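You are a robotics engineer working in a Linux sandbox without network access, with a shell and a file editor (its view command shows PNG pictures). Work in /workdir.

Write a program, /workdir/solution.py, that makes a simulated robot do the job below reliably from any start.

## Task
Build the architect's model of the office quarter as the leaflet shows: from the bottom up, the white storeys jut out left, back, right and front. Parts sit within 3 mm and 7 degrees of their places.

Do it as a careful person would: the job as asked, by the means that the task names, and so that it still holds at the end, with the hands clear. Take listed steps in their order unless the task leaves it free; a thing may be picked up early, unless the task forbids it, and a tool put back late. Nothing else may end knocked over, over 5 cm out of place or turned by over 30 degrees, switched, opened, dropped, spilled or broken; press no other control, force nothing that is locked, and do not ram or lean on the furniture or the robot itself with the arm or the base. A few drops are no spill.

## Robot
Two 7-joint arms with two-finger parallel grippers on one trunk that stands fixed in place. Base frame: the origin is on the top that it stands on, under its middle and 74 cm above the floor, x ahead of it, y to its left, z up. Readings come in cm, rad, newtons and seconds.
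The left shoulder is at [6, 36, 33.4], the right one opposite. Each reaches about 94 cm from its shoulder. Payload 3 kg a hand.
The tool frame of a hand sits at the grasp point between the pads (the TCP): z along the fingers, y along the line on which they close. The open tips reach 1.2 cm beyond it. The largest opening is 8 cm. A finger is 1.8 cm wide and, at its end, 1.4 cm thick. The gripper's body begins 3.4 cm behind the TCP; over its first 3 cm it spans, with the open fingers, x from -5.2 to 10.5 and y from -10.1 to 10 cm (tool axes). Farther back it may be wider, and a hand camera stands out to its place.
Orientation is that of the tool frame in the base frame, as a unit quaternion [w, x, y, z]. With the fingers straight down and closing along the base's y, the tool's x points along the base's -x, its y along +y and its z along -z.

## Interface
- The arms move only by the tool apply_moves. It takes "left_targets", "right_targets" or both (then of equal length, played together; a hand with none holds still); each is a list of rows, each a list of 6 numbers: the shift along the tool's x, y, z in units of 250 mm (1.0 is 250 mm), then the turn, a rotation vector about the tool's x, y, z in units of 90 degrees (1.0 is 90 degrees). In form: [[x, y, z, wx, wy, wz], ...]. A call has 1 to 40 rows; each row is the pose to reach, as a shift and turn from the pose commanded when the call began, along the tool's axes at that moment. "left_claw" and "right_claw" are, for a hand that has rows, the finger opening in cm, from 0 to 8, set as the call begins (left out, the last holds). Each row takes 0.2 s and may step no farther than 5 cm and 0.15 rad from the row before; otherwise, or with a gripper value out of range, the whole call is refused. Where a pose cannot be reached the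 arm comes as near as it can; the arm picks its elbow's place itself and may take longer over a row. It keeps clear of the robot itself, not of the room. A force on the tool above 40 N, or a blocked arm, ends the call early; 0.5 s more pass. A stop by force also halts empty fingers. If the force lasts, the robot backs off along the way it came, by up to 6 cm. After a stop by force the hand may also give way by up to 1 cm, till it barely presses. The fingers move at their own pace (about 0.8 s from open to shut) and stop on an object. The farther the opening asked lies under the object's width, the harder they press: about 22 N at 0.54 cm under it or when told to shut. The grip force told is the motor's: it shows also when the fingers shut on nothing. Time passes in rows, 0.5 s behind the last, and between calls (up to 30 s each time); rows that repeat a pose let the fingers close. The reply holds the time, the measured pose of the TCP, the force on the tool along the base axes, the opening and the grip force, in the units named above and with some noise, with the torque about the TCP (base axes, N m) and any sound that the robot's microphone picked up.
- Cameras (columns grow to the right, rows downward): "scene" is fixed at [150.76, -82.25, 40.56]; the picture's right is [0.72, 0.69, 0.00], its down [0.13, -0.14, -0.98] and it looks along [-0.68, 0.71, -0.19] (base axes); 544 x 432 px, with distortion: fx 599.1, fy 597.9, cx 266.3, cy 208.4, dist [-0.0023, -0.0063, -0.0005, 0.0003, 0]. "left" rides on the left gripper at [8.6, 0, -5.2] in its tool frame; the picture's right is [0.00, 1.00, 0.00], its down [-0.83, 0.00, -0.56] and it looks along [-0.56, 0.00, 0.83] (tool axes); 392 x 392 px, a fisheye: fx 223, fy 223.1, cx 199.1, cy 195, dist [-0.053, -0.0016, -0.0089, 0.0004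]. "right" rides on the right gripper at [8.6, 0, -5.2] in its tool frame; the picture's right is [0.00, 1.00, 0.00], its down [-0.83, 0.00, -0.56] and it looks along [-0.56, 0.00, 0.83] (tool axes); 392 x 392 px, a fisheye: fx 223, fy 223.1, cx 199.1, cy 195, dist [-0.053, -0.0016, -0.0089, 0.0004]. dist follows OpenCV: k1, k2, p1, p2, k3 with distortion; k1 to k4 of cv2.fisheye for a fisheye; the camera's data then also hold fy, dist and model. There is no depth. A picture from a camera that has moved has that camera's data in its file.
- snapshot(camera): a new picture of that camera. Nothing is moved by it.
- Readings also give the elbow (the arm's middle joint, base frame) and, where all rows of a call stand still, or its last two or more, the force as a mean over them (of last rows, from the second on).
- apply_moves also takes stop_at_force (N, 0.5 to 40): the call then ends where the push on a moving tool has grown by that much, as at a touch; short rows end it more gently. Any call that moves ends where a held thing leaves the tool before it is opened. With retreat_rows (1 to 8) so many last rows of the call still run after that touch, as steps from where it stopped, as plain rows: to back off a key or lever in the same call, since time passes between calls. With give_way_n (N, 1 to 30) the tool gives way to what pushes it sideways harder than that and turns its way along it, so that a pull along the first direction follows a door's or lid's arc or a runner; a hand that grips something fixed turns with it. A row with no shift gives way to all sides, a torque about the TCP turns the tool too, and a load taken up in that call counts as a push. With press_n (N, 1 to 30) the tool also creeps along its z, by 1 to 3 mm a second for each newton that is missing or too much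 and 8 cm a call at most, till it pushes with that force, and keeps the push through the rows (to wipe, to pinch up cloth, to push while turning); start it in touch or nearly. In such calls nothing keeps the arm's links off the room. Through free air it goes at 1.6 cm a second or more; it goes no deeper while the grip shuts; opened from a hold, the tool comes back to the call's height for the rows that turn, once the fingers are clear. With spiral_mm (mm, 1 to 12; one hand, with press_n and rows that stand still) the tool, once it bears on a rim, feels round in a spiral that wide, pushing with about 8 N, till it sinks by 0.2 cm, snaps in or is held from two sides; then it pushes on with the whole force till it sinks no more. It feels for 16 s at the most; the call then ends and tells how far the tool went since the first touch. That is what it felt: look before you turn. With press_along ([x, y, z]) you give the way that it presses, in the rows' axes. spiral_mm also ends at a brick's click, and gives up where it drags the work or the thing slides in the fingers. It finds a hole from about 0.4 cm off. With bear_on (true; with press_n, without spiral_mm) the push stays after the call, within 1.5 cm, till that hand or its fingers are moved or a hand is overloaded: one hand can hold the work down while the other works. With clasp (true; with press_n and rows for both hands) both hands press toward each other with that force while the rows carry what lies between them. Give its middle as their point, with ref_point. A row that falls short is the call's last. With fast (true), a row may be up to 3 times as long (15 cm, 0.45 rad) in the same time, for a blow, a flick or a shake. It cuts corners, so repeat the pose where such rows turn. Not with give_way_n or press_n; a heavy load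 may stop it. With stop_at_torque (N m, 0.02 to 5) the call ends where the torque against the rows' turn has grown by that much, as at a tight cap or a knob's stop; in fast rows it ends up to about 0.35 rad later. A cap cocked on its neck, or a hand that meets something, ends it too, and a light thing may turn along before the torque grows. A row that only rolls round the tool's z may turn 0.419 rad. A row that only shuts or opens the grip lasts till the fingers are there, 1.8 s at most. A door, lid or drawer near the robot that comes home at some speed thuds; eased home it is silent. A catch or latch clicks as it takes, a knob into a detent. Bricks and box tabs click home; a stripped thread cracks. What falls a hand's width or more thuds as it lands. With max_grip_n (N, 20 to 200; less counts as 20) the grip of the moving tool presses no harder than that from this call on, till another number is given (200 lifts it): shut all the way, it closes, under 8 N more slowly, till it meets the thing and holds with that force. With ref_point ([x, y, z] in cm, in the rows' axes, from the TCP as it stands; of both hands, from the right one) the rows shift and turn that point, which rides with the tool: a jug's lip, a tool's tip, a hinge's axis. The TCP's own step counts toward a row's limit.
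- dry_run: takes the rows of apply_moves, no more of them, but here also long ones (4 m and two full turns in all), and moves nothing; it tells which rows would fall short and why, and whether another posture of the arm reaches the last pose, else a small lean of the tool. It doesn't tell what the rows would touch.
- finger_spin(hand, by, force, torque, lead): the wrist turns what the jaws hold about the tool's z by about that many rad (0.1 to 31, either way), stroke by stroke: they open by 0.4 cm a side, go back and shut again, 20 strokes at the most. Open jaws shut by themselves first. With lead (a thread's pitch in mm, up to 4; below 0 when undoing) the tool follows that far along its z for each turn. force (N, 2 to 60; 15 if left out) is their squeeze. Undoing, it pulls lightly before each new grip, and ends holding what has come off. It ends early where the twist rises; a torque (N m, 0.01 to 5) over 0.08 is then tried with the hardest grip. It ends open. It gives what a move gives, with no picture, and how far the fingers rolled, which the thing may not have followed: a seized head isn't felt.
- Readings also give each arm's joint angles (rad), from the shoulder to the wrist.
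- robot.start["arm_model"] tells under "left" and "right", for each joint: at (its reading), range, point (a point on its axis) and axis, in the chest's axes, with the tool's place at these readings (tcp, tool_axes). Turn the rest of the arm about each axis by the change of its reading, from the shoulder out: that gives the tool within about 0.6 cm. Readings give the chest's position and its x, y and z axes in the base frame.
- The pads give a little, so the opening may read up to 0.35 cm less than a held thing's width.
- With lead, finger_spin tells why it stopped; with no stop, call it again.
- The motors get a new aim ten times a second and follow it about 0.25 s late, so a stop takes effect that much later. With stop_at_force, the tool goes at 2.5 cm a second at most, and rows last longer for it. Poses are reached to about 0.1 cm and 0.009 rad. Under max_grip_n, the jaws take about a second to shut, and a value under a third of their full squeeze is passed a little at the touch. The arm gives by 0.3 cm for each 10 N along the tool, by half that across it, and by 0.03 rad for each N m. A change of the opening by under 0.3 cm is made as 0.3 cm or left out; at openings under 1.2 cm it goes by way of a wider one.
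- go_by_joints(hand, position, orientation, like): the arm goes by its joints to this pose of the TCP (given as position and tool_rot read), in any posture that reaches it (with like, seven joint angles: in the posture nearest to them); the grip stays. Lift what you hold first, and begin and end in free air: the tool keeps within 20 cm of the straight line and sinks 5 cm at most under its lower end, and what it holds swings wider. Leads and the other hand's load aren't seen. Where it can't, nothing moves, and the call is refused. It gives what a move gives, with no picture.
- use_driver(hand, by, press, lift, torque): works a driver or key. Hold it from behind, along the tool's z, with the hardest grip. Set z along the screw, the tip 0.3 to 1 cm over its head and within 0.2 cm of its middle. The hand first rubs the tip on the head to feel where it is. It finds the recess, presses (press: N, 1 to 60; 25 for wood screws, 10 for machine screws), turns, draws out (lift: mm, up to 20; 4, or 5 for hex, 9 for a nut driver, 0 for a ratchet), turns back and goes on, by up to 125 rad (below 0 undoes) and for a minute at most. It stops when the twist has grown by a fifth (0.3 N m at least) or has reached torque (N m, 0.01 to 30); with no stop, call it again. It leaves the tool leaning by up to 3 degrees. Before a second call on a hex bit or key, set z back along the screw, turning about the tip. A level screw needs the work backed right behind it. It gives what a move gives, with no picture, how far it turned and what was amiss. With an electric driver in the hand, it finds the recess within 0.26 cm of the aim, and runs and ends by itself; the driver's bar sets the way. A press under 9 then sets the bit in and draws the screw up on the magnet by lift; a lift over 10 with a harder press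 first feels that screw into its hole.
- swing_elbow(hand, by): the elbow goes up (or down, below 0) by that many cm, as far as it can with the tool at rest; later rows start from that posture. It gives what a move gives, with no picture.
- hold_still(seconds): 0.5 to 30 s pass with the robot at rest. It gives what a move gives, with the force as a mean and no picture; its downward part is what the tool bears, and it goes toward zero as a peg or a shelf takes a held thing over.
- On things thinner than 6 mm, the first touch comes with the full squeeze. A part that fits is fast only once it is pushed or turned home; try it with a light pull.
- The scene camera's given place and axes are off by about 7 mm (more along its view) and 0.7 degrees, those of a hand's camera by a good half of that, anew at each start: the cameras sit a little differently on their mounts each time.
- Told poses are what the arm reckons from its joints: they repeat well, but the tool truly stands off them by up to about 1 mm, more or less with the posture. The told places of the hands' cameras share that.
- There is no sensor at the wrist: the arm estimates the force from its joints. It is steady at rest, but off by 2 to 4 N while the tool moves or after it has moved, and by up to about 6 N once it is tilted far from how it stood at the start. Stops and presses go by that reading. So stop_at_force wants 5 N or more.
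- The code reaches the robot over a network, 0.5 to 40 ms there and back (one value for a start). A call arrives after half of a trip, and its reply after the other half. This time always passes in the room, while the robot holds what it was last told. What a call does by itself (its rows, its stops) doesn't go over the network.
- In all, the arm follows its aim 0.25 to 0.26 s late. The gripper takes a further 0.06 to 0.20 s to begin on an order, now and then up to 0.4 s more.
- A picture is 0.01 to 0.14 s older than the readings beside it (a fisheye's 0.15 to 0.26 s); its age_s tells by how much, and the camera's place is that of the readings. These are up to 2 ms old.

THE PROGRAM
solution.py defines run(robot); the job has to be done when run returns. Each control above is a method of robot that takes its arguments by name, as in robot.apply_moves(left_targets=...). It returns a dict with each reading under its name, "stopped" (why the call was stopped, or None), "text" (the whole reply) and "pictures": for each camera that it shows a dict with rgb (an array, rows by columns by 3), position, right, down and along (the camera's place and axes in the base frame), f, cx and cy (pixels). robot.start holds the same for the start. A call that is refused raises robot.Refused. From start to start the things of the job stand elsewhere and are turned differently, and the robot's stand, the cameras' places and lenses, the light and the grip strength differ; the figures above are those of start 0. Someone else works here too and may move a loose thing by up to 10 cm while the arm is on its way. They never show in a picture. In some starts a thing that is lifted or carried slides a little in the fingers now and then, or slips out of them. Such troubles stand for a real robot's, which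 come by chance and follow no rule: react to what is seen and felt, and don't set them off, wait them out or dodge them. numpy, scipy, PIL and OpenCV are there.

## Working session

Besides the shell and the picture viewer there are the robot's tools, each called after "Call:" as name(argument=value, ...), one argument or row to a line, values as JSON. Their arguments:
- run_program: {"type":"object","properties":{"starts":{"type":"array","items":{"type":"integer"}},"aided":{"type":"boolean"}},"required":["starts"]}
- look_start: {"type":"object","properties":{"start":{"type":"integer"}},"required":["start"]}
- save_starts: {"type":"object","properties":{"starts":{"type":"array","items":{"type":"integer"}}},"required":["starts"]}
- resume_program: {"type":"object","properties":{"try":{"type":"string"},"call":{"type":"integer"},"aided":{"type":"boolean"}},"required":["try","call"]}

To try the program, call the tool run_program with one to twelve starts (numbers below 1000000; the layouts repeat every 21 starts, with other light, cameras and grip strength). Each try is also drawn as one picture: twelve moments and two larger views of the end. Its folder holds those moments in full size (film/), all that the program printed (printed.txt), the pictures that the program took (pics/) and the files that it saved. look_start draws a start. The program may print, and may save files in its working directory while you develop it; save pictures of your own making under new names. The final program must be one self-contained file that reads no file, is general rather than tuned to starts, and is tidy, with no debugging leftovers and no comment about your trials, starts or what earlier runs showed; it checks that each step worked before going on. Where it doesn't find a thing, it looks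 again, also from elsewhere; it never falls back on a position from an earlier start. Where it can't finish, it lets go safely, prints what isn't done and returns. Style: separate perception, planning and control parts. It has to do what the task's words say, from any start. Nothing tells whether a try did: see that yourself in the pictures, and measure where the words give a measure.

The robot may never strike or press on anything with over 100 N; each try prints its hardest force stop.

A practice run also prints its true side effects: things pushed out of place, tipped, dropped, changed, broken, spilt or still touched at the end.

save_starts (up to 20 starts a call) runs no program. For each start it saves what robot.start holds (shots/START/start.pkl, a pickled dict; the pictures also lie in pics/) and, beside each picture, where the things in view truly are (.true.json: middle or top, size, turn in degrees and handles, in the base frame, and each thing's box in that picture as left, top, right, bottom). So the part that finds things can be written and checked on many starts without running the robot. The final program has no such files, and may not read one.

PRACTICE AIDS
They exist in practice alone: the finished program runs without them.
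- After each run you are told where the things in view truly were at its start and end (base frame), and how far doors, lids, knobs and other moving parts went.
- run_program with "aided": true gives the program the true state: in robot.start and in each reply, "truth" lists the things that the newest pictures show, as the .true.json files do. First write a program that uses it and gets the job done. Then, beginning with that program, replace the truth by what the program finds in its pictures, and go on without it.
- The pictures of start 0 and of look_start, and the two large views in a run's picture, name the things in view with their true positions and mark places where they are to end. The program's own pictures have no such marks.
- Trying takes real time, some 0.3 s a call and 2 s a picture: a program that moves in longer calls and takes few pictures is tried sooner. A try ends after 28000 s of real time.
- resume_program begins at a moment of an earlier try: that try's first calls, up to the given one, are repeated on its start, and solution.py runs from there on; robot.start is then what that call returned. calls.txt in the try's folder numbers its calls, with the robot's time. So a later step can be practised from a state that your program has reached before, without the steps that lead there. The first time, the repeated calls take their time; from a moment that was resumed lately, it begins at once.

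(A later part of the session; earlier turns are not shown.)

```bash
cd /workdir; sed -n 1,400p src/4_planning.py
```

```text
# ======================================================================================
# Planning
# ======================================================================================

POINTING_DOWN = np.diag([-1.0, 1.0, -1.0])
PAD_MIDDLE, FINGERTIP, DRAG_OPENING, DRAG_SINK = 0.33, 1.22, 1.2, 0.8
STAND_OFF = 7.0
HOVER, HIGH_HOVER, LONGEST_SLIDE = 1.2, 3.5, 2.4
LIFTS, WAY_UP = (0.7, 1.5, 3.0), np.arange(0.7, 14, 1.2)
LEAST_GAP, CRUISE_GAP, CRUISE_FLOOR = 0.1, 1.5, 7.5
FREE_AIR, FREE_REACH = 36.0, 52.0
ROW_SHIFT, ROW_TURN = 4.5, 0.135
HANDOVER_COST, GOOD_MEETING, BLIND_COST, DETOUR_COST, TAKE_DOWN_COST = 6.0, 2.0, 8.0, 17.0, 7.0

# The tilts at which a part may be set down, each with its cost.
BLOCK_RESTS, PEG_RESTS = ((0, 0), (90, 3), (-90, 3), (180, 9)), ((0, 8), (90, 3), (73, 3.5))

# The hand behind its fingers, in the tool frame and with a margin: palm, plug box, camera, its stalk and wrist.
HAND_BACK = Body.wrapped([
    Solid([(x * half, y * 10.4, z) for x in (-1, 1) for y in (-1, 1) for half, z in ((2.15, -3.3), (3.3, -10.5))]),
    Solid.box((-5.45, -2.0, -8.3), (-2.0, 2.0, -4.15)),
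    Solid.box((6.9, -1.6, -8.5), (10.85, 1.6, -4.6)),
    Solid.box((2.0, -1.3, -10.3), (8.5, 1.3, -6.3)),
    Solid.box((-4.7, -9.8, -16.3), (4.7, 9.8, -10.5)),
    Solid.box((-5.2, -5.2, -27), (5.2, 5.2, -16.3))], 1.6)

# Balls that make up the forearm: each one's share of the way from the elbow to the wrist, and its bulge to the side.
LINK_BALLS = ((0, 0), (0.25, 0), (0.5, 0), (0.75, 0), (1, 0), (0.54, 3.0), (0.77, 5.5), (1, 7.5))
LINK_RADIUS = 6.5

# The arms keep out of the room that the cameras do not survey, and off the side where the other one is parked.
UNSEEN = Body([Solid.box((-200, 65.3, 0), (200, 200, 200)), Solid.box((-200, -200, 0), (200, -65.3, 200)),
               Solid.box((-200, -200, 0), (-14.5, 200, 200))])
CROSS_REACH, SIDE_REACH = 35.0, 63.6


@lru_cache(maxsize=None)
def hand_body(opening):
    return Body.joined([Body.wrapped(finger_solids(opening), 0.5), HAND_BACK])


@lru_cache(maxsize=None)
def hand_corners(opening):
    return np.vstack([solid.corners for solid in finger_solids(opening)[::3] + HAND_BACK.solids])


class Grasp:
    """A way to hold a part: the tool's pose in the part's frame, and the width between the pads."""

    def __init__(self, shape, hold, width, cost=0.0, firm=True):
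        self.shape, self.hold, self.width, self.cost, self.firm = shape, hold, width, cost, firm
        self.hand = hand_body(round(width, 1))

    @cached_property
    def fits(self):
        """Whether the hand touches the part with its pads only."""
        body, ajar = self.shape.body, hand_body(round(min(8.0, self.width + 0.6), 1))
        return (body.gap(hand_body(round(self.width + 0.2, 1)), self.hold) > 0.02
                and all(body.gap(ajar, backed(self.hold, distance)) > 0.1 for distance in (0.7, 1.5, 3)))

    @cached_property
    def hides_trunk(self):
        """Whether the hand's camera sees a tree so much from above that the crown covers the trunk."""
        return self.shape is TREE and degrees_between(transform(self.hold, CAMERA_MOUNT[:3, 3]) - 0.7 * EZ, EZ) < 30


# An arm at a part that lies at a frame, with the opening for the way there and back.
Stance = namedtuple("Stance", "cost arm frame grasp opening")
# A part's way from where it is taken to where it is left, which is its seat or a free spot. With a
# handover, the meeting holds the stances of the giver and the taker.
Plan = namedtuple("Plan", "cost thing pick meeting drop seats")
# A part's slide by a shift, under the fingertips of an arm that touches it at a tool pose.
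Drag = namedtuple("Drag", "cost thing arm tool shift")
# What a hand holds, with the grasp as it is now and as it was at first.
Load = namedtuple("Load", "thing grasp first_grasp")


class Arm:
    """An arm's kinematics, with its latest readings and what it holds."""

    def __init__(self, side, model, chest):
        self.side, self.camera = side, Camera()
        self.rest, self.limits = np.array(model["at"]), np.array(model["range"])
        self.points, self.axes = transform(chest, model["point"]), np.array(model["axis"]) @ chest[:3, :3].T
        self.rest_tool = chest @ pose(model["tcp"], np.array(model["tool_axes"]).T)
        self.shoulder = self.points[0]
        self.outward = np.sign(self.shoulder[1])
        self.parking = pose(self.shoulder + (44, 11 * self.outward + 3, -3),
                            turn(EZ, -90 * self.outward) @ POINTING_DOWN)
        self.tool = self.commanded = self.rest_tool
        self.joints, self.opening, self.squeeze, self.bearing, self.load = self.rest, 8.0, 0.0, 0.0, None

    def forward(self, joints):
        """For each row of joint angles the tool's rotation and position, and the joints' points and axes."""
        rotation, shift = np.tile(np.eye(3), (len(joints), 1, 1)), np.zeros((len(joints), 3))
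        spins = ((joints - self.rest)[..., None] * self.axes).reshape(-1, 3)
        turns = Rotation.from_rotvec(spins).as_matrix().reshape(-1, 7, 3, 3)
        points, axes = np.zeros((2, len(joints), 7, 3))
        for joint in range(7):
            points[:, joint], axes[:, joint] = rotation @ self.points[joint] + shift, rotation @ self.axes[joint]
            rotation = rotation @ turns[:, joint]
            shift = points[:, joint] - rotation @ self.points[joint]
        return rotation @ self.rest_tool[:3, :3], rotation @ self.rest_tool[:3, 3] + shift, points, axes

    def solve(self, tools, joints, rounds, raising=0.0):
        """Moves rows of joint angles towards tool poses, raising the elbow at a rate; also tells which arrived."""
        for _ in range(rounds):
            rotation, position, points, axes = self.forward(joints)
            error = np.c_[(tools[:, :3, 3] - position) / 40,
                          Rotation.from_matrix(tools[:, :3, :3] @ rotation.transpose(0, 2, 1)).as_rotvec()]
            size = np.linalg.norm(error, axis=1)
            if size.max() < 0.004:
                break
            jacobian = np.concatenate([np.cross(axes, position[:, None] - points) / 40, axes], 2)
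            pull = -raising * joints * (0, 0, 1, 0, 0, 0, 0) * np.clip(10 * size, 0, 1)[:, None]
            wanted = error * np.minimum(1, 0.3 / (size + 1e-9))[:, None] - np.einsum("njk,nj->nk", jacobian, pull)
            square = jacobian.transpose(0, 2, 1) @ jacobian + 0.002 * np.eye(6)
            joints = joints + pull + (jacobian @ np.linalg.solve(square, wanted[..., None]))[..., 0]
        return joints, size < 0.01

    def postures(self, tools):
        """Joint angles for tool poses, with the elbow up; also tells which poses they reach."""
        joints = np.tile([0, 0.45, 0, 1.95, 0, 0.8, 0], (len(tools), 1))
        joints[:, 0] = np.radians(heading(tools[:, :3, 3] - self.shoulder)) * self.axes[0, 2]
        rotation, _, _, axes = self.forward(joints)
        spin = wrapped_degrees(tool_yaw(tools[:, :3, :3]) - tool_yaw(rotation))
        joints[:, 6] = np.radians(spin) * np.sign(axes[:, 6, 2])
        joints, reached = self.solve(tools, joints, 16, 0.15)
        middle = self.limits[6].mean()
        joints[:, 6] = middle + np.radians(wrapped_degrees(np.degrees(joints[:, 6] - middle)))
        return joints, reached

    def slack(self, joints):
        """The least angle by which the joints stay off their limits and the elbow off its full stretch."""
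        return np.minimum(np.minimum(joints - self.limits[:, 0], self.limits[:, 1] - joints).min(1),
                          joints[:, 3] - 0.55)

    def links(self, joints):
        """The middles of balls that make up the elbow and the forearm."""
        _, _, points, axes = self.forward(joints)
        elbow, wrist = points[:, 3], points[:, 5]
        forearm = [elbow + share * (wrist - elbow) - bulge * axes[:, 5] for share, bulge in LINK_BALLS]
        return np.stack(forearm + [points[:, 2]], 1)

    @staticmethod
    def links_clear(links, obstacles):
        return obstacles.distances(links.reshape(-1, 3), LINK_RADIUS).reshape(len(links), -1).min(1) >= LINK_RADIUS

    def strain(self, tools, obstacles):
        """A cost for each tool pose, without end where the arm cannot take it."""
        joints, reached = self.postures(tools)
        slack, links = self.slack(joints), self.links(joints)
        cost = 4 * (1 - slack / 0.7).clip(0) ** 2 + (1 - joints[:, 5] / 0.3).clip(0) + 0.3 * joints[:, 4] ** 2
        cost += (np.linalg.norm(tools[:, :2, 3] - self.shoulder[:2], axis=1) / 80) ** 2 + 0.03 * joints[:, 6] ** 2
        sides = np.c_[tools[:, 1, :3] @ hand_corners(8.0).T + tools[:, 1, 3:],
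                      links[:, :, 1] - LINK_RADIUS * self.outward]
        inside = ((-self.outward * sides).max(1) < CROSS_REACH) & ((self.outward * sides).max(1) < SIDE_REACH)
        return np.where(reached & (slack > 0.15) & inside & self.links_clear(links, obstacles), cost, np.inf)

    def can_follow(self, tools, obstacles):
        """Whether the arm gets through the tool poses from its present posture, no nearer to limits than it is now."""
        joints = [self.joints[None]]
        least = min(0.03, self.slack(joints[0])[0] - 0.02)
        for tool in tools:
            step, reached = self.solve(tool[None], joints[-1], 5)
            if not reached[0] or self.slack(step)[0] < least:
                return False
            joints.append(step)
        gaps = obstacles.distances(self.links(np.vstack(joints)).reshape(-1, 3), LINK_RADIUS).reshape(len(joints), -1)
        return gaps.min() >= gaps[0].min() - 0.5

    @property
    def sag(self):
        """How far the elbow has wandered round from its highest place, as an angle of the upper arm."""
        return abs(self.joints[2] - self.postures(self.tool[None])[0][0, 2])

    @property
    def is_parked(self):
        return np.linalg.norm(twist_between(self.tool, self.parking) * (1, 1, 1, 10, 10, 10)) < 2

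    @property
    def load_frame(self):
        return self.tool @ inverse(self.load.grasp.hold)

    def hold_at(self, frame):
        """Notes that the load is at a frame now."""
        thing, grasp, first_grasp = self.load
        self.load = Load(thing, Grasp(thing.shape, inverse(frame) @ self.tool, grasp.width), first_grasp)
        thing.move_to(frame)

    @property
    def holding(self):
        """The stance in which the arm holds its load now."""
        return Stance(0.0, self, self.load_frame, self.load.grasp, None)

    def moving_body(self, opening=None):
        """The hand with its load, in the tool frame."""
        hand = hand_body(round(self.opening if opening is None else opening, 1))
        if self.load is None:
            return hand
        return Body.joined([hand, self.load.thing.shape.body.placed(inverse(self.load.grasp.hold))])

    def standing_body(self):
        """The hand with its load, and the forearm, where they are now."""
        balls = [Solid.box(link - LINK_RADIUS * 0.8, link + LINK_RADIUS * 0.8)
                 for link in self.links(self.joints[None])[0]]
        return Body.joined([self.moving_body().placed(self.tool), Body(balls)])


def swing_vectors(rotations):
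    """The rotation vectors that lean a tool from straight down to its direction."""
    along = rotations[..., 2]
    return unit(np.cross(-EZ, along)) * np.arccos(np.clip(-along[..., 2:], -1, 1))


def tool_yaw(rotations):
    upright = Rotation.from_rotvec(-swing_vectors(rotations)).as_matrix() @ rotations
    return heading(-upright[..., 0])


def eased(rows):
    """Shares of a way that takes so many rows at full speed, with slower rows at both ends."""
    for count in itertools.count(1):
        steps = np.minimum(0.3 * np.minimum(np.arange(count) + 1, count - np.arange(count)), 1)
        if steps.sum() >= rows:
            return np.cumsum(steps) / steps.sum()


def leg(start, end, long_way=False, stride=ROW_SHIFT):
    """Tool poses from start to end; the tool turns about the vertical the short way round, or the long."""
    swings = swing_vectors(np.array([start[:3, :3], end[:3, :3]]))
    yaw = tool_yaw(start[:3, :3])
    spin = wrapped_degrees(tool_yaw(end[:3, :3]) - yaw)
    spin -= 360 * np.sign(spin) * long_way
    shift = end[:3, 3] - start[:3, 3]
    rows = max(np.linalg.norm(shift) / stride,
               (np.radians(abs(spin)) + np.linalg.norm(swings[1] - swings[0])) / ROW_TURN)
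    return [pose(start[:3, 3] + share * shift,
                 Rotation.from_rotvec(swings[0] + share * (swings[1] - swings[0])).as_matrix()
                 @ turn(EZ, yaw + share * spin) @ POINTING_DOWN) for share in eased(rows) if rows > 0.003]


@lru_cache(maxsize=None)
def grasps(shape):
    result = []
    for grip in shape.grips:
        for closing in [EY] if grip.closing is None else [grip.closing, -grip.closing]:
            for pitch, setback in itertools.product(range(0, 360, 15), grip.setbacks):
                along = turn(closing, pitch) @ (EZ if closing[2] == 0 else EX)
                hold = pose(grip.point - (PAD_MIDDLE + setback) * along,
                            np.c_[np.cross(closing, along), closing, along])
                result.append(Grasp(shape, hold, grip.width, grip.cost + 0.8 * setback, grip.firm))
    return result


def crowding(gap, comfort=0.8):
    return 3 * max(0.0, 1 - gap / comfort) ** 2


def approach(obstacles, tool, width, least=LEAST_GAP):
    """The cost of bringing the hand to a tool pose along its fingers and closing it there, with the best opening."""
    if obstacles.gap(hand_body(round(width, 1)), tool) < least:
        return np.inf, None
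    options = [(np.inf, None)]
    for margin, cost in ((1.8, 0), (1.1, 0.4), (0.6, 1.5)):
        opening = round(min(8.0, width + margin), 1)
        hand = hand_body(opening)
        if cost < min(options)[0] and obstacles.gap(hand, tool) >= least:
            gap = min(obstacles.gap(hand, backed(tool, distance)) for distance in (0.5, 1.5, 3, 5, STAND_OFF))
            if gap >= least:
                options.append((cost + crowding(gap - least + LEAST_GAP), opening))
    return min(options)


@lru_cache(maxsize=None)
def pairings(give, take):
    """Ways for two hands to hold a part at once, as cost, the taker's turn about the part and both openings."""
    options, giving = [], give.hand.placed(give.hold)
    for symmetry in give.shape.symmetries[::3 if give.shape.is_round else 1]:
        hold = symmetry @ take.hold
        if 55 < degrees_between(hold[:3, 2], give.hold[:3, 2]) < 140:
            cost, opening = approach(giving, hold, take.width, 0.35)
            more, release = approach(take.hand.placed(hold), give.hold, give.width, 0.35) if opening else (0, None)
            if release:
                options.append((cost + more + 0.7 * (1 - hold[:3, 0] @ give.hold[:3, 2]), symmetry, opening, release))
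    return sorted(options, key=lambda option: option[0])


def rolled_level(shape, frame):
    """A round part's pose, turned about its own axis so that its y lies level."""
    level = np.cross(EZ, frame[:3, 2])
    if not shape.is_round or np.linalg.norm(level) < 0.02:
        return frame
    return pose(frame[:3, 3], np.c_[np.cross(unit(level), frame[:3, 2]), unit(level), frame[:3, 2]])


def meets(thing, body, lifts):
    """Whether a thing runs into a body when it is raised by one of the lifts."""
    resting = min(body.gap(thing.shape.body, thing.frame), 0)
    return any(body.gap(thing.shape.body, raised(thing.frame, lift)) < resting - 0.2 for lift in lifts)


def sweep(frame, shift):
    """Frames on the way from a frame along a shift."""
    return [shifted(frame, share * shift) for share in np.linspace(0, 1, 2 + int(np.linalg.norm(shift)))]


def touching_tools(thing):
    """Tool poses at which the fingertips rest on the top of a part."""
    top = np.r_[transform(thing.frame, thing.shape.anchor)[:2], thing.body.skin[:, 2].max()]
    rotations = [yaw @ POINTING_DOWN @ turn(EY, pitch) for yaw in yaws(15) for pitch in (0, -20, 20, -40, 40)]
    return np.array([pose(top - rotation @ (-0.9 * np.sign(rotation[2, 0].round(3)), 0, FINGERTIP), rotation)
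                     for rotation in rotations])


class Site:
    """The frames at which a part is taken or may be left, and the arms' stances there.

    The tool leans no more than the steepest angle, keeps the least gap, also when it is raised by each of the
    rises, and should have the focus in sight.
    """

    def __init__(self, shape, frames, obstacles, steepest, costs=0.0, focus=None, least=LEAST_GAP, blind_cost=0.0,
                 rises=(1, 2.5, 4, 6)):
        self.shape, self.frames, self.obstacles, self.steepest, self.costs = shape, frames, obstacles, steepest, costs
        self.focus, self.least, self.blind_cost, self.rises = focus, least, blind_cost, rises
        self.stances, self.approaches, self.variant_costs = {}, {}, {}

    def lean_costs(self, grasp):
        lean = degrees_between(self.frames[:, :3, :3] @ grasp.hold[:3, 2], -EZ)
        costs = (lean / 30) ** 2 + lean / 40 + self.costs + self.blind_cost * grasp.hides_trunk
        return np.where(lean <= self.steepest, costs, np.inf)

    def open_costs(self, grasp):
        """The lean costs, without end where a corner of the hand would be too near to something."""
        if grasp not in self.variant_costs:
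            costs = self.variant_costs[grasp] = self.lean_costs(grasp)
            variants, corners = np.flatnonzero(np.isfinite(costs)), hand_corners(round(min(8.0, grasp.width + 0.6), 1))
            if len(variants):
                points = np.vstack([transform(tool, corners) for tool in self.frames[variants] @ grasp.hold])
                gaps = self.obstacles.distances(points, 0.2).reshape(len(variants), -1).min(1)
                costs[variants[gaps < self.least]] = np.inf
        return self.variant_costs[grasp].copy()

    def approach(self, grasp, variant):
        key = grasp, variant
        if key not in self.approaches:
            tool = self.frames[variant] @ grasp.hold
            cost, opening = approach(self.obstacles, tool, grasp.width, self.least)
            if opening and any(self.obstacles.gap(grasp.hand, raised(tool, rise)) < self.least for rise in self.rises):
                cost = np.inf
            if cost < np.inf and self.focus is not None:
                for height, blind_cost in ((2.0, 3.0), (0.0, 0.7)):
                    eye = transform(raised(tool, height), CAMERA_MOUNT[:3, 3])
                    cost += blind_cost * any(solid.hides(eye, self.focus[None])[0] for solid in self.obstacles.solids)
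            self.approaches[key] = cost, opening
        return self.approaches[key]

    def stance(self, arm, grasp):
        """The arm's cheapest stance with a grasp; its cost is without end if there is none."""
        key = arm, grasp
        if key not in self.stances:
            best, costs = Stance(np.inf, arm, None, grasp, None), self.open_costs(grasp)
            variants = np.flatnonzero(np.isfinite(costs))
            if len(variants):
                tools = self.frames[variants] @ grasp.hold
                strains = arm.strain(np.r_[tools, [backed(tool, STAND_OFF) for tool in tools]], self.obstacles)
                costs[variants] += strains.reshape(2, -1).max(0)
            for variant in np.argsort(costs):
                if costs[variant] >= best.cost:
                    break
                cost, opening = self.approach(grasp, variant)
                if costs[variant] + cost < best.cost:
                    best = Stance(costs[variant] + cost, arm, self.frames[variant], grasp, opening)
            self.stances[key] = best
        return self.stances[key]


class Way:
    """Finds paths for a moving body among obstacles. One that escapes may begin too near, if it gets no nearer.

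    On its way across, the body stays clear even if it hangs lower by the droop.
    """

    def __init__(self, body, obstacles, escapes, droop=0.0):
        self.body, self.obstacles, self.escapes, self.droop = body, obstacles, escapes, droop

    def straight(self, start, end, least, long_way=False):
        """Tool poses that keep the least gap, in shorter rows where it is narrow; else None."""
        tools, narrowest = leg(start, end, long_way), CRUISE_GAP
        widest = self.obstacles.gap(self.body, start) if self.escapes else np.inf
        for tool in tools:
            gap = self.obstacles.gap(self.body, tool)
            if gap < min(least, widest - 0.1):
                return None
            narrowest, widest = min(narrowest, gap), max(widest, gap)
        return tools if narrowest >= CRUISE_GAP else leg(start, end, long_way, ROW_SHIFT / 3)

    def near(self, start, end, resting):
        """A straight path that comes no closer to things than the body is at a resting pose."""
```

```bash
cd /workdir; sed -n 400,776p src/4_planning.py
```

```text
        """A straight path that comes no closer to things than the body is at a resting pose."""
        return self.straight(start, end, min(self.obstacles.gap(self.body, resting) - 0.15, LEAST_GAP))

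    def clear_below(self, tools):
        return not self.droop or all(self.obstacles.gap(self.body, raised(tool, -self.droop)) >= LEAST_GAP
                                     for tool in tools)

    def over(self, start, goal):
        """Paths that go up, across and down, the lowest first."""
        twist, least = twist_between(start, goal), CRUISE_GAP
        nearby = np.linalg.norm(twist[:2]) < 3 and np.linalg.norm(twist[3:]) < 0.2
        if nearby:
            narrowest = min(self.obstacles.gap(self.body, end) for end in (start, goal))
            least = np.clip(0.8 * narrowest, LEAST_GAP, CRUISE_GAP)
        for height in np.arange(min(start[2, 3], goal[2, 3]), 46, 2.5):
            first, last = (raised(end, max(0, height - end[2, 3])) for end in (start, goal))
            for long_way in (False, True):
                lowest = min((self.body.skin @ tool[2, :3]).min() + tool[2, 3]
                             for tool in [first] + leg(first, last, long_way))
                high_enough = lowest >= CRUISE_FLOOR or (nearby and not long_way)
                across = self.straight(first, last, least, long_way) if high_enough else None
                if across is not None and (nearby or self.clear_below(across)):
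                    up, down = self.near(start, first, start), self.near(last, goal, goal)
                    if up is None or down is None:
                        return
                    yield up + across + down


class Planner:
    """Chooses grasps, handovers, viewpoints and routes that keep clear of what is known."""

    def __init__(self, world, arms):
        self.world, self.arms = world, arms
        self.failures = []

    def other(self, arm):
        return next(other for other in self.arms if other is not arm)

    def obstacles(self, without=()):
        return Body.joined([TABLE, UNSEEN] + [thing.body for thing in self.world.things if thing not in without])

    def route(self, arm, goal, opening=None):
        """Tool poses to a goal, or None if there is no way. At either end the hand may first draw back."""
        body, obstacles = arm.moving_body(opening), Body.joined([self.obstacles(), self.other(arm).standing_body()])
        manners = (0, 0, False), (6, 0, False), (0, 6, False), (6, 6, False), (12, 12, False), (0, 0, True)
        for out, back, escapes in manners:
            way = Way(body, obstacles, escapes, LONGEST_SLIDE if arm.load and not escapes else 0.0)
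            start, end = backed(arm.tool, out), backed(goal, back)
            leaving, arriving = way.near(arm.tool, start, arm.tool), way.near(end, goal, goal)
            if leaving is not None and arriving is not None:
                for tools in itertools.islice(way.over(start, end), 8):
                    if arm.can_follow(leaving + tools + arriving + [goal], way.obstacles):
                        return leaving + tools + arriving
        return None

    def way_up(self, arm):
        """Tool poses into free air well away from the shoulder, whatever the elbow does on the way; else None."""
        way = Way(arm.moving_body(), Body.joined([self.obstacles(), self.other(arm).standing_body()]), True)
        outward = (arm.tool[:3, 3] - arm.shoulder) * (1, 1, 0)
        above = raised(arm.tool, max(0, FREE_AIR - arm.tool[2, 3]))
        further = shifted(above, unit(outward) * max(0, FREE_REACH - np.linalg.norm(outward)))
        return next(itertools.chain(way.over(arm.tool, further), [way.near(arm.tool, above, arm.tool)]))

    def viewpoints(self, arms, eye, target, yaw=None):
        """Arms and tool poses that put a camera at the eye and look at the target, the easiest first."""
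        obstacles, options = self.obstacles(), []
        uprights = yaws(30, yaw or 0, (yaw or 0) + 359) @ POINTING_DOWN
        rotations = np.array([rotation_onto(upright @ CAMERA_MOUNT[:3, 2], unit(target - eye)) @ upright
                              for upright in uprights])
        tools = np.array([pose(eye - rotation @ CAMERA_MOUNT[:3, 3], rotation) for rotation in rotations])
        leans = degrees_between(rotations[..., 2], -EZ)
        for arm in arms:
            wish = tool_yaw(arm.tool[:3, :3]) if yaw is None else yaw
            costs = arm.strain(tools, obstacles) + np.where(leans < 46, (leans / 40) ** 2, np.inf)
            costs += np.abs(wrapped_degrees(tool_yaw(rotations) - wish)) / (120 if yaw is None else 20)
            costs += np.linalg.norm(arm.tool[:3, 3] - eye) / 40
            body = arm.moving_body(8.0 if arm.load is None else None)
            options += [(cost, arm, tool) for cost, tool in zip(costs, tools) if cost < np.inf
                        and obstacles.gap(body, tool) >= CRUISE_GAP
                        and transform(tool, body.skin)[:, 2].min() >= CRUISE_FLOOR]
        return [option[1:] for option in sorted(options, key=lambda option: option[0])]

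    def note_failure(self, stance):
        self.failures.append((stance.arm, stance.frame @ stance.grasp.hold))

    def doubted(self, stance):
        """The stance, at a higher cost for each time that one at its place has failed, and more so if it was alike."""
        if stance.frame is None:
            return stance
        twists = [(arm, twist_between(tool, stance.frame @ stance.grasp.hold)) for arm, tool in self.failures]
        doubt = sum(2.0 if arm is stance.arm and np.linalg.norm(twist[3:]) < 0.3 else 0.7
                    for arm, twist in twists if np.linalg.norm(twist[:3]) < 1.5)
        return stance._replace(cost=stance.cost + doubt)

    def source(self, thing, ignored=(), least=LEAST_GAP, foreseen=()):
        """The site at which a loose part is taken. It has no stances if the model overhangs the part."""
        frames = rolled_level(thing.shape, thing.frame) @ thing.shape.symmetries
        obstacles = Body.joined([self.obstacles([thing, *ignored]), *foreseen])
        model = [*foreseen, *(other.body for other in self.world.seated.values())]
        cost = np.inf if any(meets(thing, body, WAY_UP) for body in model) else 0.0
        return Site(thing.shape, frames, obstacles, 62, cost, focus=thing.centre + 0.3 * EZ, least=least)

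    def seat(self, index, ignored):
        step, aim = STEPS[index], self.world.aim(index)
        return Site(step.shape, aim @ step.shape.symmetries, self.obstacles(ignored), 95,
                    focus=aim[:3, 3] + (step.depth + 0.3) * EZ, blind_cost=BLIND_COST)

    def free_spots(self, thing, shunned, least, holder):
        """A site with the roomiest spots of the board near a part but far from shunned points, and its rests there."""
        shape, board = thing.shape, self.world.board
        spots = transform(board.frame, grid((0, 0, RACK_TOP), BOARD.corners.max(0)[:2] - shape.radius - 2, 1.5))
        others = [solid for solid in self.world.solids(thing) if solid is not board.body.solids[0]]
        room = Body(others).distances(spots, shape.radius + 4) - shape.radius
        costs = 2 * (1 - room / 4) ** 2 + np.linalg.norm(spots - thing.centre, axis=1) / 30 + 50 * (room < 0.3)
        for point in shunned:
            costs += (16 - np.linalg.norm(spots - point, axis=1)).clip(0)
        costs += sum(1 - large.body.distances(spots, 12) / 12 for large in (self.world.leaflet, self.world.plinth))
        costs += (np.abs(spots[:, 1]) > 45) + (spots[:, 0] < 40)
        if holder:
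            costs += (-holder.outward * spots[:, 1] - 16).clip(0)
        rests = [(turn(EX, tilt), cost) for tilt, cost in (PEG_RESTS if shape.is_peg else BLOCK_RESTS)]
        frames, frame_costs = [], []
        for _ in range(3):
            spot, cost = spots[costs.argmin()], costs.min()
            costs[np.linalg.norm(spots - spot, axis=1) < 8] = np.inf
            for (rest, rest_cost), yaw in itertools.product(rests, yaws(30)):
                frame = pose(spot - yaw @ rest @ shape.centre, yaw @ rest)
                frame = raised(frame, BOARD_TOP - transform(frame, shape.skin)[:, 2].min())
                if not shape.is_round or shape.is_peg or abs(rest[2, 2]) > 0.5:
                    for symmetry in shape.symmetries[::6 if shape.is_round else 4]:
                        frames.append(frame @ symmetry)
                        frame_costs.append(cost + rest_cost)
        return Site(shape, np.array(frames), self.obstacles([thing]), 62, np.array(frame_costs), least=least)

    def stances(self, site, budget, target=None, firm=True):
        """The stances at a site within a budget, cheapest first; with a target, those that may suit that too."""
        result, sites = [], [site, target] if target else [site]
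        for grasp in grasps(site.shape):
            spare = budget - grasp.cost
            if (grasp.firm or not firm) and sum(each.lean_costs(grasp).min() for each in sites) <= spare \
                    and grasp.fits and sum(each.open_costs(grasp).min() for each in sites) <= spare:
                result += [self.doubted(site.stance(arm, grasp)) for arm in self.arms]
        result = [stance._replace(cost=stance.cost + stance.grasp.cost) for stance in result]
        return sorted((stance for stance in result if stance.cost < np.inf), key=lambda stance: stance.cost)

    def meeting(self, thing, give, take):
        """The cost and the two stances for passing a part between the arms, or None."""
        obstacles = self.obstacles([thing])
        for cost, symmetry, opening, release in pairings(give.grasp, take.grasp)[:2]:
            frames, costs = self.meeting_frames(give, symmetry @ take.grasp.hold)
            sides = [(give.arm, give.grasp.hold), (take.arm, symmetry @ take.grasp.hold)]
            for arm, hold in sides:
                tools = np.r_[frames @ hold, frames @ backed(hold, STAND_OFF)]
                costs += arm.strain(tools, obstacles).reshape(2, -1).max(0) / 2
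            for index in np.argsort(costs)[:np.isfinite(costs).sum()]:
                tools = [frames[index] @ hold for _, hold in sides]
                if all(obstacles.gap(hand_body(4.0), tool) >= CRUISE_GAP + 0.4
                       and transform(tool, HAND_BACK.skin)[:, 2].min() > CRUISE_FLOOR for tool in tools):
                    return cost + costs[index], (give._replace(frame=frames[index], opening=release),
                                                 take._replace(frame=frames[index] @ symmetry, opening=opening))
        return None

    def meeting_frames(self, give, other_hold):
        """Poses of a part in the air, with their costs, at which the two hands that hold it form a V."""
        ours, theirs = give.grasp.hold[:3, 2], other_hold[:3, 2]
        up, aside = -unit(ours + theirs), unit(theirs - ours) * give.arm.outward
        upright = np.array([np.cross(aside, up), aside, up])
        frames, costs = [], []
        for spot, height, yaw, lean in itertools.product(grid(self.world.board.centre * (1, 0, 0), (0, 12), 12),
                                                         (15, 21, 32), (-25, 0, 25), (0, 20)):
            rotation = turn(EZ, yaw) @ turn(EY, lean) @ upright
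            frames.append(pose(spot + height * EZ - rotation @ give.grasp.hold[:3, 3], rotation))
            costs.append((height - 15) / 12 + 0.5 * (np.linalg.norm((spot - self.world.plinth.centre)[:2]) < 14))
        return np.array(frames), np.array(costs)

    def direct_plans(self, thing, picks, target, seats):
        drops = [self.doubted(target.stance(pick.arm, pick.grasp)) for pick in picks]
        return [Plan(pick.cost + drop.cost, thing, pick, None, drop, seats)
                for pick, drop in zip(picks, drops) if drop.cost < np.inf]

    def handover_plans(self, thing, picks, drops, budget):
        pairs = [(pick.cost + drop.cost + HANDOVER_COST, pick, drop)
                 for pick in picks for drop in drops if pick.arm is not drop.arm]
        plans, best = [], np.inf
        for cost, pick, drop in sorted(pairs, key=lambda pair: pair[0]):
            if cost > min(budget, best - GOOD_MEETING):
                break
            if any(cost + pairing[0] + 0.5 < best for pairing in pairings(pick.grasp, drop.grasp)) \
                    and (meeting := self.meeting(thing, pick, drop)):
                plans.append(Plan(cost + meeting[0], thing, pick, meeting[1], drop, True))
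                best = min(best, plans[-1].cost)
        return plans

    def plan_seating(self, index, things, ignored=(), held=None):
        """The cheapest plan that takes one of the things, or the one held in a stance, to a step's seat."""
        sites = [(thing, None if held else self.source(thing, ignored), self.seat(index, [thing, *ignored]))
                 for thing in things]
        best = None
        for budget in (0.7, 2, 4, 7, 11, 16):
            plans = []
            for thing, source, target in sites:
                picks = [held] if held else self.stances(source, budget, target)
                plans += self.direct_plans(thing, picks, target, True)
                if budget > HANDOVER_COST:
                    spare = (budget - HANDOVER_COST) / 2 + 1
                    picks = [held] if held else self.stances(source, spare)
                    plans += self.handover_plans(thing, picks, self.stances(target, spare), budget + 3)
            best = min(plans, key=lambda plan: plan.cost, default=None)
            if best and best.cost <= 1.2 * budget + 1.8:
                break
        return best

    def plan_set_down(self, thing, held=None, shunned=(), least=LEAST_GAP):
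        """The cheapest plan that takes a thing, or the one held in a stance, to a free spot."""
        target = self.free_spots(thing, shunned, least if held else LEAST_GAP, held and held.arm)
        source = None if held else self.source(thing, least=least)
        for budget in (3, 7, 12):
            picks = [held] if held else self.stances(source, budget, firm=False)
            picks = [pick for arm in self.arms for pick in [pick for pick in picks if pick.arm is arm][:4]]
            plans = self.direct_plans(thing, picks, target, False)
            if plans:
                return min(plans, key=lambda plan: plan.cost)
        return None

    def plan_straightening(self, index):
        """The cheapest stance at the crown of a leaning tree from which it can be set upright, or None."""
        thing = self.world.seated[index]
        site = Site(TREE, rolled_level(TREE, thing.frame) @ TREE.symmetries, self.obstacles([thing]), 80,
                    focus=thing.centre + 0.3 * EZ, rises=[0.3])
        righting = self.world.righting(index, thing.frame)
        for stance in (stance for budget in (0.7, 2, 4, 7, 12)
                       for stance in self.stances(site, budget, firm=budget < 7)):
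            tool, grasp = righting @ stance.frame @ stance.grasp.hold, stance.grasp
            by_crown = 4 * PEG_RADIUS < grasp.width and abs(grasp.hold[2, 1]) < 0.1
            if by_crown and approach(site.obstacles, tool, grasp.width)[1]:
                return stance
        return None

    def covering(self, thing):
        """The loose parts that lie on a thing."""
        return [other for other in self.world.loose if other is not thing and meets(thing, other.body, LIFTS)]

    def on_seat(self, index):
        """The loose parts that lie on or over a step's seat."""
        body, aim = STEPS[index].shape.body, self.world.aim(index)
        return [thing for thing in self.world.loose
                if min(thing.body.gap(body, raised(aim, lift)) for lift in (0, 1.5, 3)) < 0.2]

    def uppermost(self, things):
        """The things and all that lies on them, from the top down."""
        pile = list(dict.fromkeys(things))
        for thing in pile:
            pile += [other for other in self.covering(thing) if other not in pile]
        return sorted(pile, key=lambda thing: -thing.centre[2])

    def crowd_round(self, index, things):
        """The loose parts that keep the hand from the best way to do a step, and the points where they do."""
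        wish = self.plan_seating(index, things, self.world.loose)
        if wish is None:
            return [], []
        stances = wish.pick, wish.drop
        return [other for other in self.world.loose if other is not wish.thing and any(
            approach(other.body, stance.frame @ stance.grasp.hold, stance.grasp.width)[0] > 2 for stance in stances)
        ], [stance.frame[:3, 3] for stance in stances]

    def detours(self, index, free, covers, desperate):
        """Plans, or None for each that fails, that make a step easier by moving a part to a free spot."""
        for thing in covers:
            yield self.plan_set_down(thing)
        for thing in free:
            yield None if thing.moves else self.plan_set_down(thing)
        crowd, points = self.crowd_round(index, free)
        for thing in sorted(crowd, key=lambda thing: thing.moves):
            yield None if thing.moves > 1 else self.plan_set_down(thing, shunned=points)
        for least, thing in itertools.product((0.0, -0.2), covers + free + crowd) if desperate else ():
            yield self.plan_set_down(thing, shunned=[thing.centre], least=least)

    def plan_rescue(self, thing):
        """A plan that takes a part away if the growing model would shut it in; else None."""
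        world = self.world
        if world.plinth.body.distances(thing.centre[None], 12)[0] >= 12 or self.covering(thing):
            return None
        last = max(index for index, step in enumerate(STEPS) if step.shape is thing.shape)
        model = [STEPS[index].shape.body.placed(world.place(index)) for index in range(last)]
        site = self.source(thing, world.loose, foreseen=model)
        for stance in (stance for budget in (0.5, 3, 7, 10) for stance in self.stances(site, budget, firm=False)):
            if approach(Body.joined([UNSEEN, *model]), stance.frame @ stance.grasp.hold, stance.grasp.width, 0.5)[1]:
                return None
        return self.plan_set_down(thing)

    def plan_step(self, index):
        """The next thing to carry for a step: its part, or first a part to a spot where it is not in the way."""
        on_seat = self.on_seat(index)
        covers = {thing: [other for other in on_seat if other is not thing] + self.covering(thing)
                  for thing in self.world.loose if thing.shape is STEPS[index].shape}
        free = [thing for thing in covers if not covers[thing]]
        plan = self.plan_seating(index, free)
        if plan and plan.cost < DETOUR_COST:
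            return plan
        pile = self.uppermost(itertools.chain(*covers.values()) if covers else on_seat)
        return next(filter(None, self.detours(index, free, pile, plan is None)), plan)

    def taking_cost(self, thing, shift):
        """The cost of taking a part if it lay further by a shift, without end unless that is easy."""
        site = self.source(Thing(thing.shape, shifted(thing.frame, shift)), [thing])
        return next((stance.cost for budget in (1, 4) for stance in self.stances(site, budget)), np.inf)

    def slides(self, thing, obstacles):
        """The shifts, shortest first, by which a part may slide without meeting anything or leaving the board."""
        board, body, lifted = self.world.board.frame, thing.shape.body, raised(thing.frame, 0.3)

        def overhang(shift):
            return (np.abs(transform(inverse(board), thing.centre + shift)) - BOARD.corners.max(0))[:2].max()

        least = min(obstacles.gap(body, lifted), LEAST_GAP) - 0.05
        for length, yaw in itertools.product((3, 5, 8, 12, 16), yaws(15, heading(board[:3, 0]), 720)[:24]):
            shift = length * yaw[:, 0]
            if overhang(shift) < max(overhang(0) + 0.5, -1.5) \
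                    and all(obstacles.gap(body, frame) >= least for frame in sweep(lifted, shift)):
                yield shift

    def plan_drag(self, thing):
        """The cheapest slide that makes a part easy to take, or None. On the plinth it would drag that along."""
        if thing.body.skin[:, 2].min() > BOARD_TOP + PLINTH_TOP / 2 or self.covering(thing):
            return None
        obstacles, hand, tools = self.obstacles([thing]), hand_body(DRAG_OPENING), touching_tools(thing)
        leans = degrees_between(tools[:, :3, 2], -EZ)

        def clear(tool, shift):
            return all(obstacles.gap(hand, frame) > 0.2 for frame in sweep(raised(tool, -DRAG_SINK), shift))

        free = np.array([clear(tool, STAND_OFF * EZ) for tool in tools])
        plans, worst = [], self.taking_cost(thing, 0) - 1
        for shift in self.slides(thing, obstacles) if free.any() else ():
            cost = np.linalg.norm(shift) / 3
            if cost > min((plan.cost for plan in plans), default=worst) - 2:
                break
            cost += self.taking_cost(thing, shift)
            for arm in self.arms if cost < worst else ():
                ends = np.r_[tools, [shifted(tool, shift) for tool in tools]]
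                costs = np.where(free, arm.strain(ends, obstacles).reshape(2, -1).max(0) + leans / 20, np.inf)
                drags = (Drag(cost + costs[index], thing, arm, tools[index], shift)
                         for index in np.argsort(costs)[:np.isfinite(costs).sum()]
                         if clear(tools[index], shift) and clear(shifted(tools[index], shift), STAND_OFF * EZ))
                plans += itertools.islice(drags, 1)
        return min(plans, key=lambda plan: plan.cost, default=None)

    def hindrances(self, make_plan, steps):
        """Few of the seated steps, the last first, that make a plan much dearer than it would be without them."""
        def cost(removed):
            with self.world.without(removed):
                plan = make_plan()
            return plan.cost if plan else np.inf

        removed = set(steps)
        if not removed or cost([]) <= (bearable := cost(removed) + TAKE_DOWN_COST):
            return []
        for index in sorted(removed, key=lambda index: (-self.world.burden(index), not STEPS[index].shape.is_peg)):
            if STEPS[index].carrier not in removed and cost(removed - {index}) <= bearable:
                removed.remove(index)
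        return sorted(removed, reverse=True)

    def shutting_in(self, thing):
        """The seated steps that keep the hands from a loose part."""
        return self.hindrances(partial(self.plan_set_down, thing, shunned=[thing.centre]), self.world.seated)

    def hemming_in(self, index):
        """The later steps that keep the hands from a step's seat, or from the tree that leans there."""
        def stance():
            if index in self.world.seated:
                return self.plan_straightening(index)
            site = self.seat(index, self.world.loose)
            return next((stance for budget in (2, 7, 12) for stance in self.stances(site, budget)), None)

        return self.hindrances(stance, [other for other in self.world.seated if other > index])
```

```bash
cd /workdir; grep -n "^class \|^def \|    def " src/3_perception.py | sed -n 1,200p; sed -n '/^class World/,$p' src/3_perception.py
```

```text
18:def colour_tones(rgb):
23:def paint_match(tones, paints):
30:def finger_solids(opening, margin=0.0):
34:        def layer(z, inner, outer, half):
43:class Camera:
46:    def __init__(self):
50:    def take_white(self, plinth, views):
60:class View:
63:    def __init__(self, picture, camera, tool, opening):
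80:    def frame(self):
84:    def eye(self):
87:    def project(self, points):
96:    def covers(self, pixels, margin=4):
101:    def sees(self, points, solids=()):
115:    def sample(image, pixels):
119:    def tones(self, pixels):
122:    def edge_field(self):
130:    def edge_maps(self):
137:    def paint_map(self, paint):
143:    def novelty(self, things):
153:    def seed_map(self, shape, known):
162:def outline_samples(shape, eye):
188:def edge_samples(shape, eye):
211:def spot_weights(shape, eye):
222:def match_edges(shape, frame, view, solids, reach):
260:def twist_rows(matches, centre):
264:def robust_weights(matches, residuals, scale):
268:def belief(shift, spin, axes=np.eye(3)):
278:def judge(shape, frame, views, solids):
295:def fit(shape, frame, views, solids, prior, reaches=(6, 4, 3, 2, 2), expected=None):
315:def best_of(fits):
320:def calibrate(plinth, views, solids):
354:def draw(weights, count):
361:def template(shape, direction):
370:def rate_poses(shape, rotations, anchors, views):
384:        def mean_of(maps, layers, pixels):
397:def best_poses(shape, rotations, middles, reach, step, views):
406:def anchored(shape, anchor, rotation):
411:def rest_rotations(shape):
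423:def lookalikes(shape, frame):
431:def best_views(views, point, solids, count):
436:        def cost(view):
449:def plausibility(shape, frame, solids):
460:def levelled(shape, frame):
469:def top_patch(shape, frame, view, solids):
479:def turned_by_marks(shape, frame, views, solids):
481:    def turned(frame, axis):
484:    def roughness(patch):
488:    def darkness(patch):
504:def settle(shape, frame, views, solids, reaches=(4, 3, 2, 2)):
506:    def rated(result, bonus=1.0):
524:def distinct_best(shape, rotations, scores, degrees, count):
534:def guesses(shape, seed, views):
546:def examine(shape, seed, views, solids):
562:def locate_near(shape, frames, views, solids):
573:class Search:
576:    def __init__(self, world, views, points):
585:    def promise(self, shape):
594:    def find(self, shape, count):
623:def beyond_doubt(shape, result):
630:def same_place(shape, frame, other):
636:def count_alike(things, shape, frame):
641:def scan(shape, rotations, middle, reach, views, solids, prior):
652:class Thing:
655:    def __init__(self, shape, frame, score=SURE):
659:    def move_to(self, frame):
664:class World:
667:    def __init__(self):
673:    def things(self):
676:    def solids(self, without=None):
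679:    def unseat(self, index):
683:    def stack_tops(self):
687:    def burden(self, index):
692:    def without(self, steps):
701:    def loose_at(self, shape, spot):
706:    def near_model(self, point):
709:    def place(self, index):
712:    def find_layout(self, views, middle):
732:    def turn_board(self, views):
738:    def calibrate(self, views):
743:    def track_layout(self, views):
752:    def move_plinth(self, frame):
757:    def track_plinth(self, views, hiding=()):
766:    def find_plinth(self, views):
773:    def track(self, thing, views, hiding=(), slack=0.3):
788:    def track_loose(self, views, target=None):
810:    def forget(self, thing):
815:    def credit(self, shape, result):
820:    def missing(self, held=()):
825:    def aim(self, index):
835:    def righting(self, index, frame):
841:    def undone(self):
844:    def open_steps(self):
848:    def misfit(self, index, frame):
859:def measure_held(shape, expected, view, solids, as_taken, height_known=False):
866:    def best_from(starts, shift, swing, reaches):
870:    def slipped(asides, drops, swings):
class World:
    """What is known of the things on the table: the layout, the loose parts and the model so far."""

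    def __init__(self):
        self.board = self.leaflet = self.plinth = None
        self.loose, self.seated, self.phantoms, self.lost = [], {}, [], []
        self.leaning = set()

    @property
    def things(self):
        return [thing for thing in (self.board, self.leaflet, self.plinth, *self.seated.values(), *self.loose) if thing]

    def solids(self, without=None):
        return [solid for thing in self.things if thing is not without for solid in thing.body.solids]

    def unseat(self, index):
        self.leaning.discard(index)
        return self.seated.pop(index)

    def stack_tops(self):
        """The seated steps that carry no other part yet."""
        return sorted(set(self.seated) - {STEPS[index].carrier for index in self.seated})

    def burden(self, index):
        """How many seated parts rest on a step's part."""
        return sum(1 + self.burden(other) for other in self.seated if STEPS[other].carrier == index)

    @contextlib.contextmanager
    def without(self, steps):
        """Supposes for a while that some steps were not seated."""
        seated = self.seated
        self.seated = {index: thing for index, thing in seated.items() if index not in steps}
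        try:
            yield
        finally:
            self.seated = seated

    def loose_at(self, shape, spot):
        """The loose part of a shape that lies at a spot, or None."""
        return next((thing for thing in self.loose
                     if thing.shape is shape and np.linalg.norm(thing.centre - spot) < 2.0), None)

    def near_model(self, point):
        return bool(self.seated) and self.plinth.body.distances(np.array([[*point[:2], PLINTH_TOP]]), 5.0)[0] < 5.0

    def place(self, index):
        return self.plinth.frame @ STEPS[index].place

    def find_layout(self, views, middle):
        """Finds the plinth, the board and the leaflet in pictures from high up. Tells whether it did."""
        level = belief((3, 3, 0.05), (0.1, 0.1, 5))
        plinth = scan(PLINTH, yaws(3), (*middle, BOARD_TOP + PLINTH.anchor[2]), (15, 24), views, [], level)
        if plinth.score < 0.75 * DOUBTFUL:
            return False
        self.plinth = Thing(PLINTH, plinth.frame)
        for camera in {view.camera for view in views}:
            camera.take_white(plinth.frame, views)
        across = np.vstack([yaws(1.5, 66, 115), yaws(1.5, -114, -65)])
        under = (*self.plinth.centre[:2], BOARD.anchor[2])
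        board = scan(BOARD, across, under, (9, 15), views, self.plinth.body.solids, level)
        self.board = Thing(BOARD, board.frame)
        self.turn_board(views)
        behind = self.board.centre * (1, 1, 0) + (-24, 0, LEAFLET_FOOT)
        leaflet = scan(LEAFLET, yaws(2, 60, 121) @ LEAFLET_LEAN, behind, (9, 27), views, [],
                       belief((3, 3, 0.1), (1, 1, 5)))
        self.leaflet = Thing(LEAFLET, leaflet.frame)
        return min(board.score, leaflet.score) > DOUBTFUL / 2

    def turn_board(self, views):
        """Turns the board, whose outline is the same both ways round, so that most of its rack is borne out."""
        fits = [fit(BOARD, self.board.frame @ pose(rotation=rotation), views, self.solids(self.board),
                    belief((0.5, 0.5, 0.05), (0.1, 0.1, 1)), (5, 3, 2)) for rotation in yaws(180)]
        self.board.move_to(max(fits, key=lambda result: result.score * result.seen).frame)

    def calibrate(self, views):
        self.plinth.move_to(calibrate(self.plinth.frame, views, []))
        for camera in {view.camera for view in views}:
            camera.take_white(self.plinth.frame, views)

    def track_layout(self, views):
        """Refits the board and the leaflet. Their edges are easily mixed up, so the fit starts from many shifts."""
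        for thing, lean, steps, across in ((self.board, 0.1, 10, [-0.4, 0.4]), (self.leaflet, 1.0, 2, [-0.6, 0, 0.6])):
            prior, solids = belief((0.5, 0.5, 0.05), (lean, lean, 1)), self.solids(thing)
            starts = [shifted(thing.frame @ pose(0.7 * step * EX), shift * EX)
                      for step in range(-steps, steps + 1) for shift in across]
            thing.move_to(best_of(fit(thing.shape, start, views, solids, prior, (5, 3, 2)) for start in starts).frame)
        self.turn_board(views)

    def move_plinth(self, frame):
        change = frame @ inverse(self.plinth.frame)
        for thing in [self.plinth, *self.seated.values()]:
            thing.move_to(change @ thing.frame)

    def track_plinth(self, views, hiding=()):
        """Refits the plinth, and the model with it, if enough of it is in sight. False if it is not where it was."""
        level = pose((*self.plinth.frame[:2, 3], BOARD_TOP), turn(EZ, heading(self.plinth.frame[:3, 0])))
        result = fit(PLINTH, level, views, self.solids(self.plinth) + list(hiding),
                     belief((0.4, 0.4, 0.08), (0.12, 0.12, 1.5)))
        if result.score > DOUBTFUL and result.seen > 30:
            self.move_plinth(result.frame)
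        return result.score > DOUBTFUL or result.seen < 60

    def find_plinth(self, views):
        middle = (*self.plinth.frame[:2, 3], BOARD_TOP + PLINTH.anchor[2])
        result = scan(PLINTH, yaws(3), middle, 12, views, [], belief((3, 3, 0.05), (0.1, 0.1, 5)))
        if result.score > DOUBTFUL:
            self.move_plinth(result.frame)
        return self.track_plinth(views)

    def track(self, thing, views, hiding=(), slack=0.3):
        """Refits a part that is thought not to have moved, or only a little."""
        shape, solids = thing.shape, self.solids(thing) + list(hiding)
        lean = 4 if shape.is_peg else 1.5
        prior = belief((slack, slack, 0.06), (lean, lean, 5))
        result = fit(shape, thing.frame, views, solids, prior)
        if result.score < 0.7 * thing.score and result.seen > 5 and slack > 0.2:
            rotations = yaws(5, -20, 21) @ thing.frame[:3, :3]
            scores, anchors = best_poses(shape, rotations, [transform(thing.frame, shape.anchor)], 1.2, 0.15, views)
            start = anchored(shape, anchors[scores.argmax()], rotations[scores.argmax()])
            nudged = fit(shape, start, views, solids, prior)
            if nudged.score > max(1.3 * result.score, 0.7 * thing.score) and nudged.seen > 0.6 * result.seen:
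                return nudged
        return result

    def track_loose(self, views, target=None):
        """Refits the loose parts that the views show well, and returns those that are gone, after dropping them.

        A part that was thought gone before, and was found at the same place again, is given up less readily.
        """
        gone = []
        for thing in self.loose:
            near = [view for view in best_views(views, thing.centre, self.solids(thing), 3)
                    if np.linalg.norm(view.eye - thing.centre) < 27]
            if thing is target:
                near = views
            if near:
                result = self.track(thing, near)
                least = min(0.55 * thing.score, DOUBTFUL) * 0.6 ** count_alike(self.lost, thing.shape, thing.frame)
                if result.score < least and (thing is target or result.seen > 15):
                    gone.append(thing)
                elif thing is target or result.score > 0.85 * thing.score:
                    thing.move_to(result.frame)
        self.loose = [thing for thing in self.loose if thing not in gone]
        self.lost += gone
        return gone

    def forget(self, thing):
        """Drops a loose part that could not be taken. A find at the same place counts for less from now on."""
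        self.loose.remove(thing)
        self.phantoms.append(thing)

    def credit(self, shape, result):
        """A find; unless it is sure, with its score lowered for each time that no such part could be taken there."""
        misses = count_alike(self.phantoms, shape, result.frame) if result.score < SURE else 0
        return result._replace(score=result.score * 0.85 ** misses)

    def missing(self, held=()):
        """How many parts of each kind are not accounted for."""
        known = [thing.shape for thing in [*self.loose, *self.seated.values(), *held]]
        return {shape: count - known.count(shape) for shape, count in KIT.items() if count > known.count(shape)}

    def aim(self, index):
        """Where to seat a step's part: at its place, but within the play of its socket on the carrier."""
        step, place = STEPS[index], self.place(index)
        if step.carrier is None:
            return place
        carrier = self.seated[step.carrier].frame
        offset = (carrier[:3, 3] - self.place(step.carrier)[:3, 3]) * (1, 1, 0)
        play = 0.0 if step.shape.is_peg else 0.08
        return shifted(place, unit(offset) * max(np.linalg.norm(offset) - play, 0))

    def righting(self, index, frame):
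        """The turn about its hole that brings the crown of a step's tree from a frame to right above the hole."""
        pivot = self.place(index)[:3, 3] + 0.65 * TREE_DEPTH * EZ
        rotation = rotation_onto(unit(transform(frame, TREE.anchor) - pivot), EZ)
        return pose(pivot - rotation @ pivot, rotation)

    def undone(self):
        return [index for index in range(len(STEPS)) if index not in self.seated or index in self.leaning]

    def open_steps(self):
        """The steps that are not done and have their carrier, in their order."""
        return [index for index in self.undone() if STEPS[index].carrier in (None, *self.seated)]

    def misfit(self, index, frame):
        """How far, in cm and degrees, a pose is from a step's place."""
        shape, place = STEPS[index].shape, self.place(index)
        points = [shape.centre, shape.anchor]
        distance = np.linalg.norm(transform(frame, points) - transform(place, points), axis=1).max()
        if shape.is_round:
            return distance, degrees_between(frame[:3, 2], place[:3, 2])
        turns = Rotation.from_matrix((inverse(frame) @ place @ shape.symmetries)[:, :3, :3])
        return distance, np.degrees(turns.magnitude().min())


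def measure_held(shape, expected, view, solids, as_taken, height_known=False):
    """Fits a part between the fingers. It may have slid or swung there, or still sit as it was taken.

    The larger a slip, the better it has to explain the picture; more so for the spire, which mirrors its surroundings.
    """
    axes, tilt = view.tool[:3, :3], 4 if shape.is_peg else 1.5

    def best_from(starts, shift, swing, reaches):
        prior = belief(shift, (tilt, swing, tilt), axes) + belief((9, 9, 0.02 if height_known else 9), 90)
        return best_of(fit(shape, start, [view], solids, prior, reaches) for start in starts)

    def slipped(asides, drops, swings):
        return [twisted(expected, np.r_[aside * axes[:, 0] - drop * EZ, np.radians(swing) * axes[:, 1]],
                        view.tool[:3, 3])
                for aside, drop, swing in itertools.product(asides, [0] if height_known else drops, swings)]

    best, first = (best_from([start], (0.15, 0.05, 0.08), tilt + 1, (5, 3, 2, 2)) for start in (expected, as_taken))
    if first.score > 1.1 * best.score and not height_known:
        best = first
    least = max(best.score, DOUBTFUL / 2) * (1.35 if shape is SPIRE else 1)
    long_slides = [] if shape.is_peg else slipped([0], (1.2, 1.6, 2.0, 2.4), (0, -8, 8))
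    slips = [(slipped([0], (0, 0.4, 0.8), [0]) + slipped((-0.6, 0.6), [0], [0]), 5, 1.25 * least),
             (slipped([0], (0, 0.4, 0.8), (-12, 12)) + long_slides, 12, 1.45 * least),
             (slipped((0, -0.8, 0.8, -1.6, 1.6), (0, 0.7), (0, -25, 25, -50, 50)), 12, max(1.6 * least, LIKELY))]
    for starts, swing, enough in slips[:2 if best.score > DOUBTFUL else 3]:
        slid = best_from(starts, (0.4, 0.06, 0.4), swing, (7, 4, 3, 2, 2))
        if slid.score > max(enough, 1.15 * best.score):
            best = slid
    return best
```

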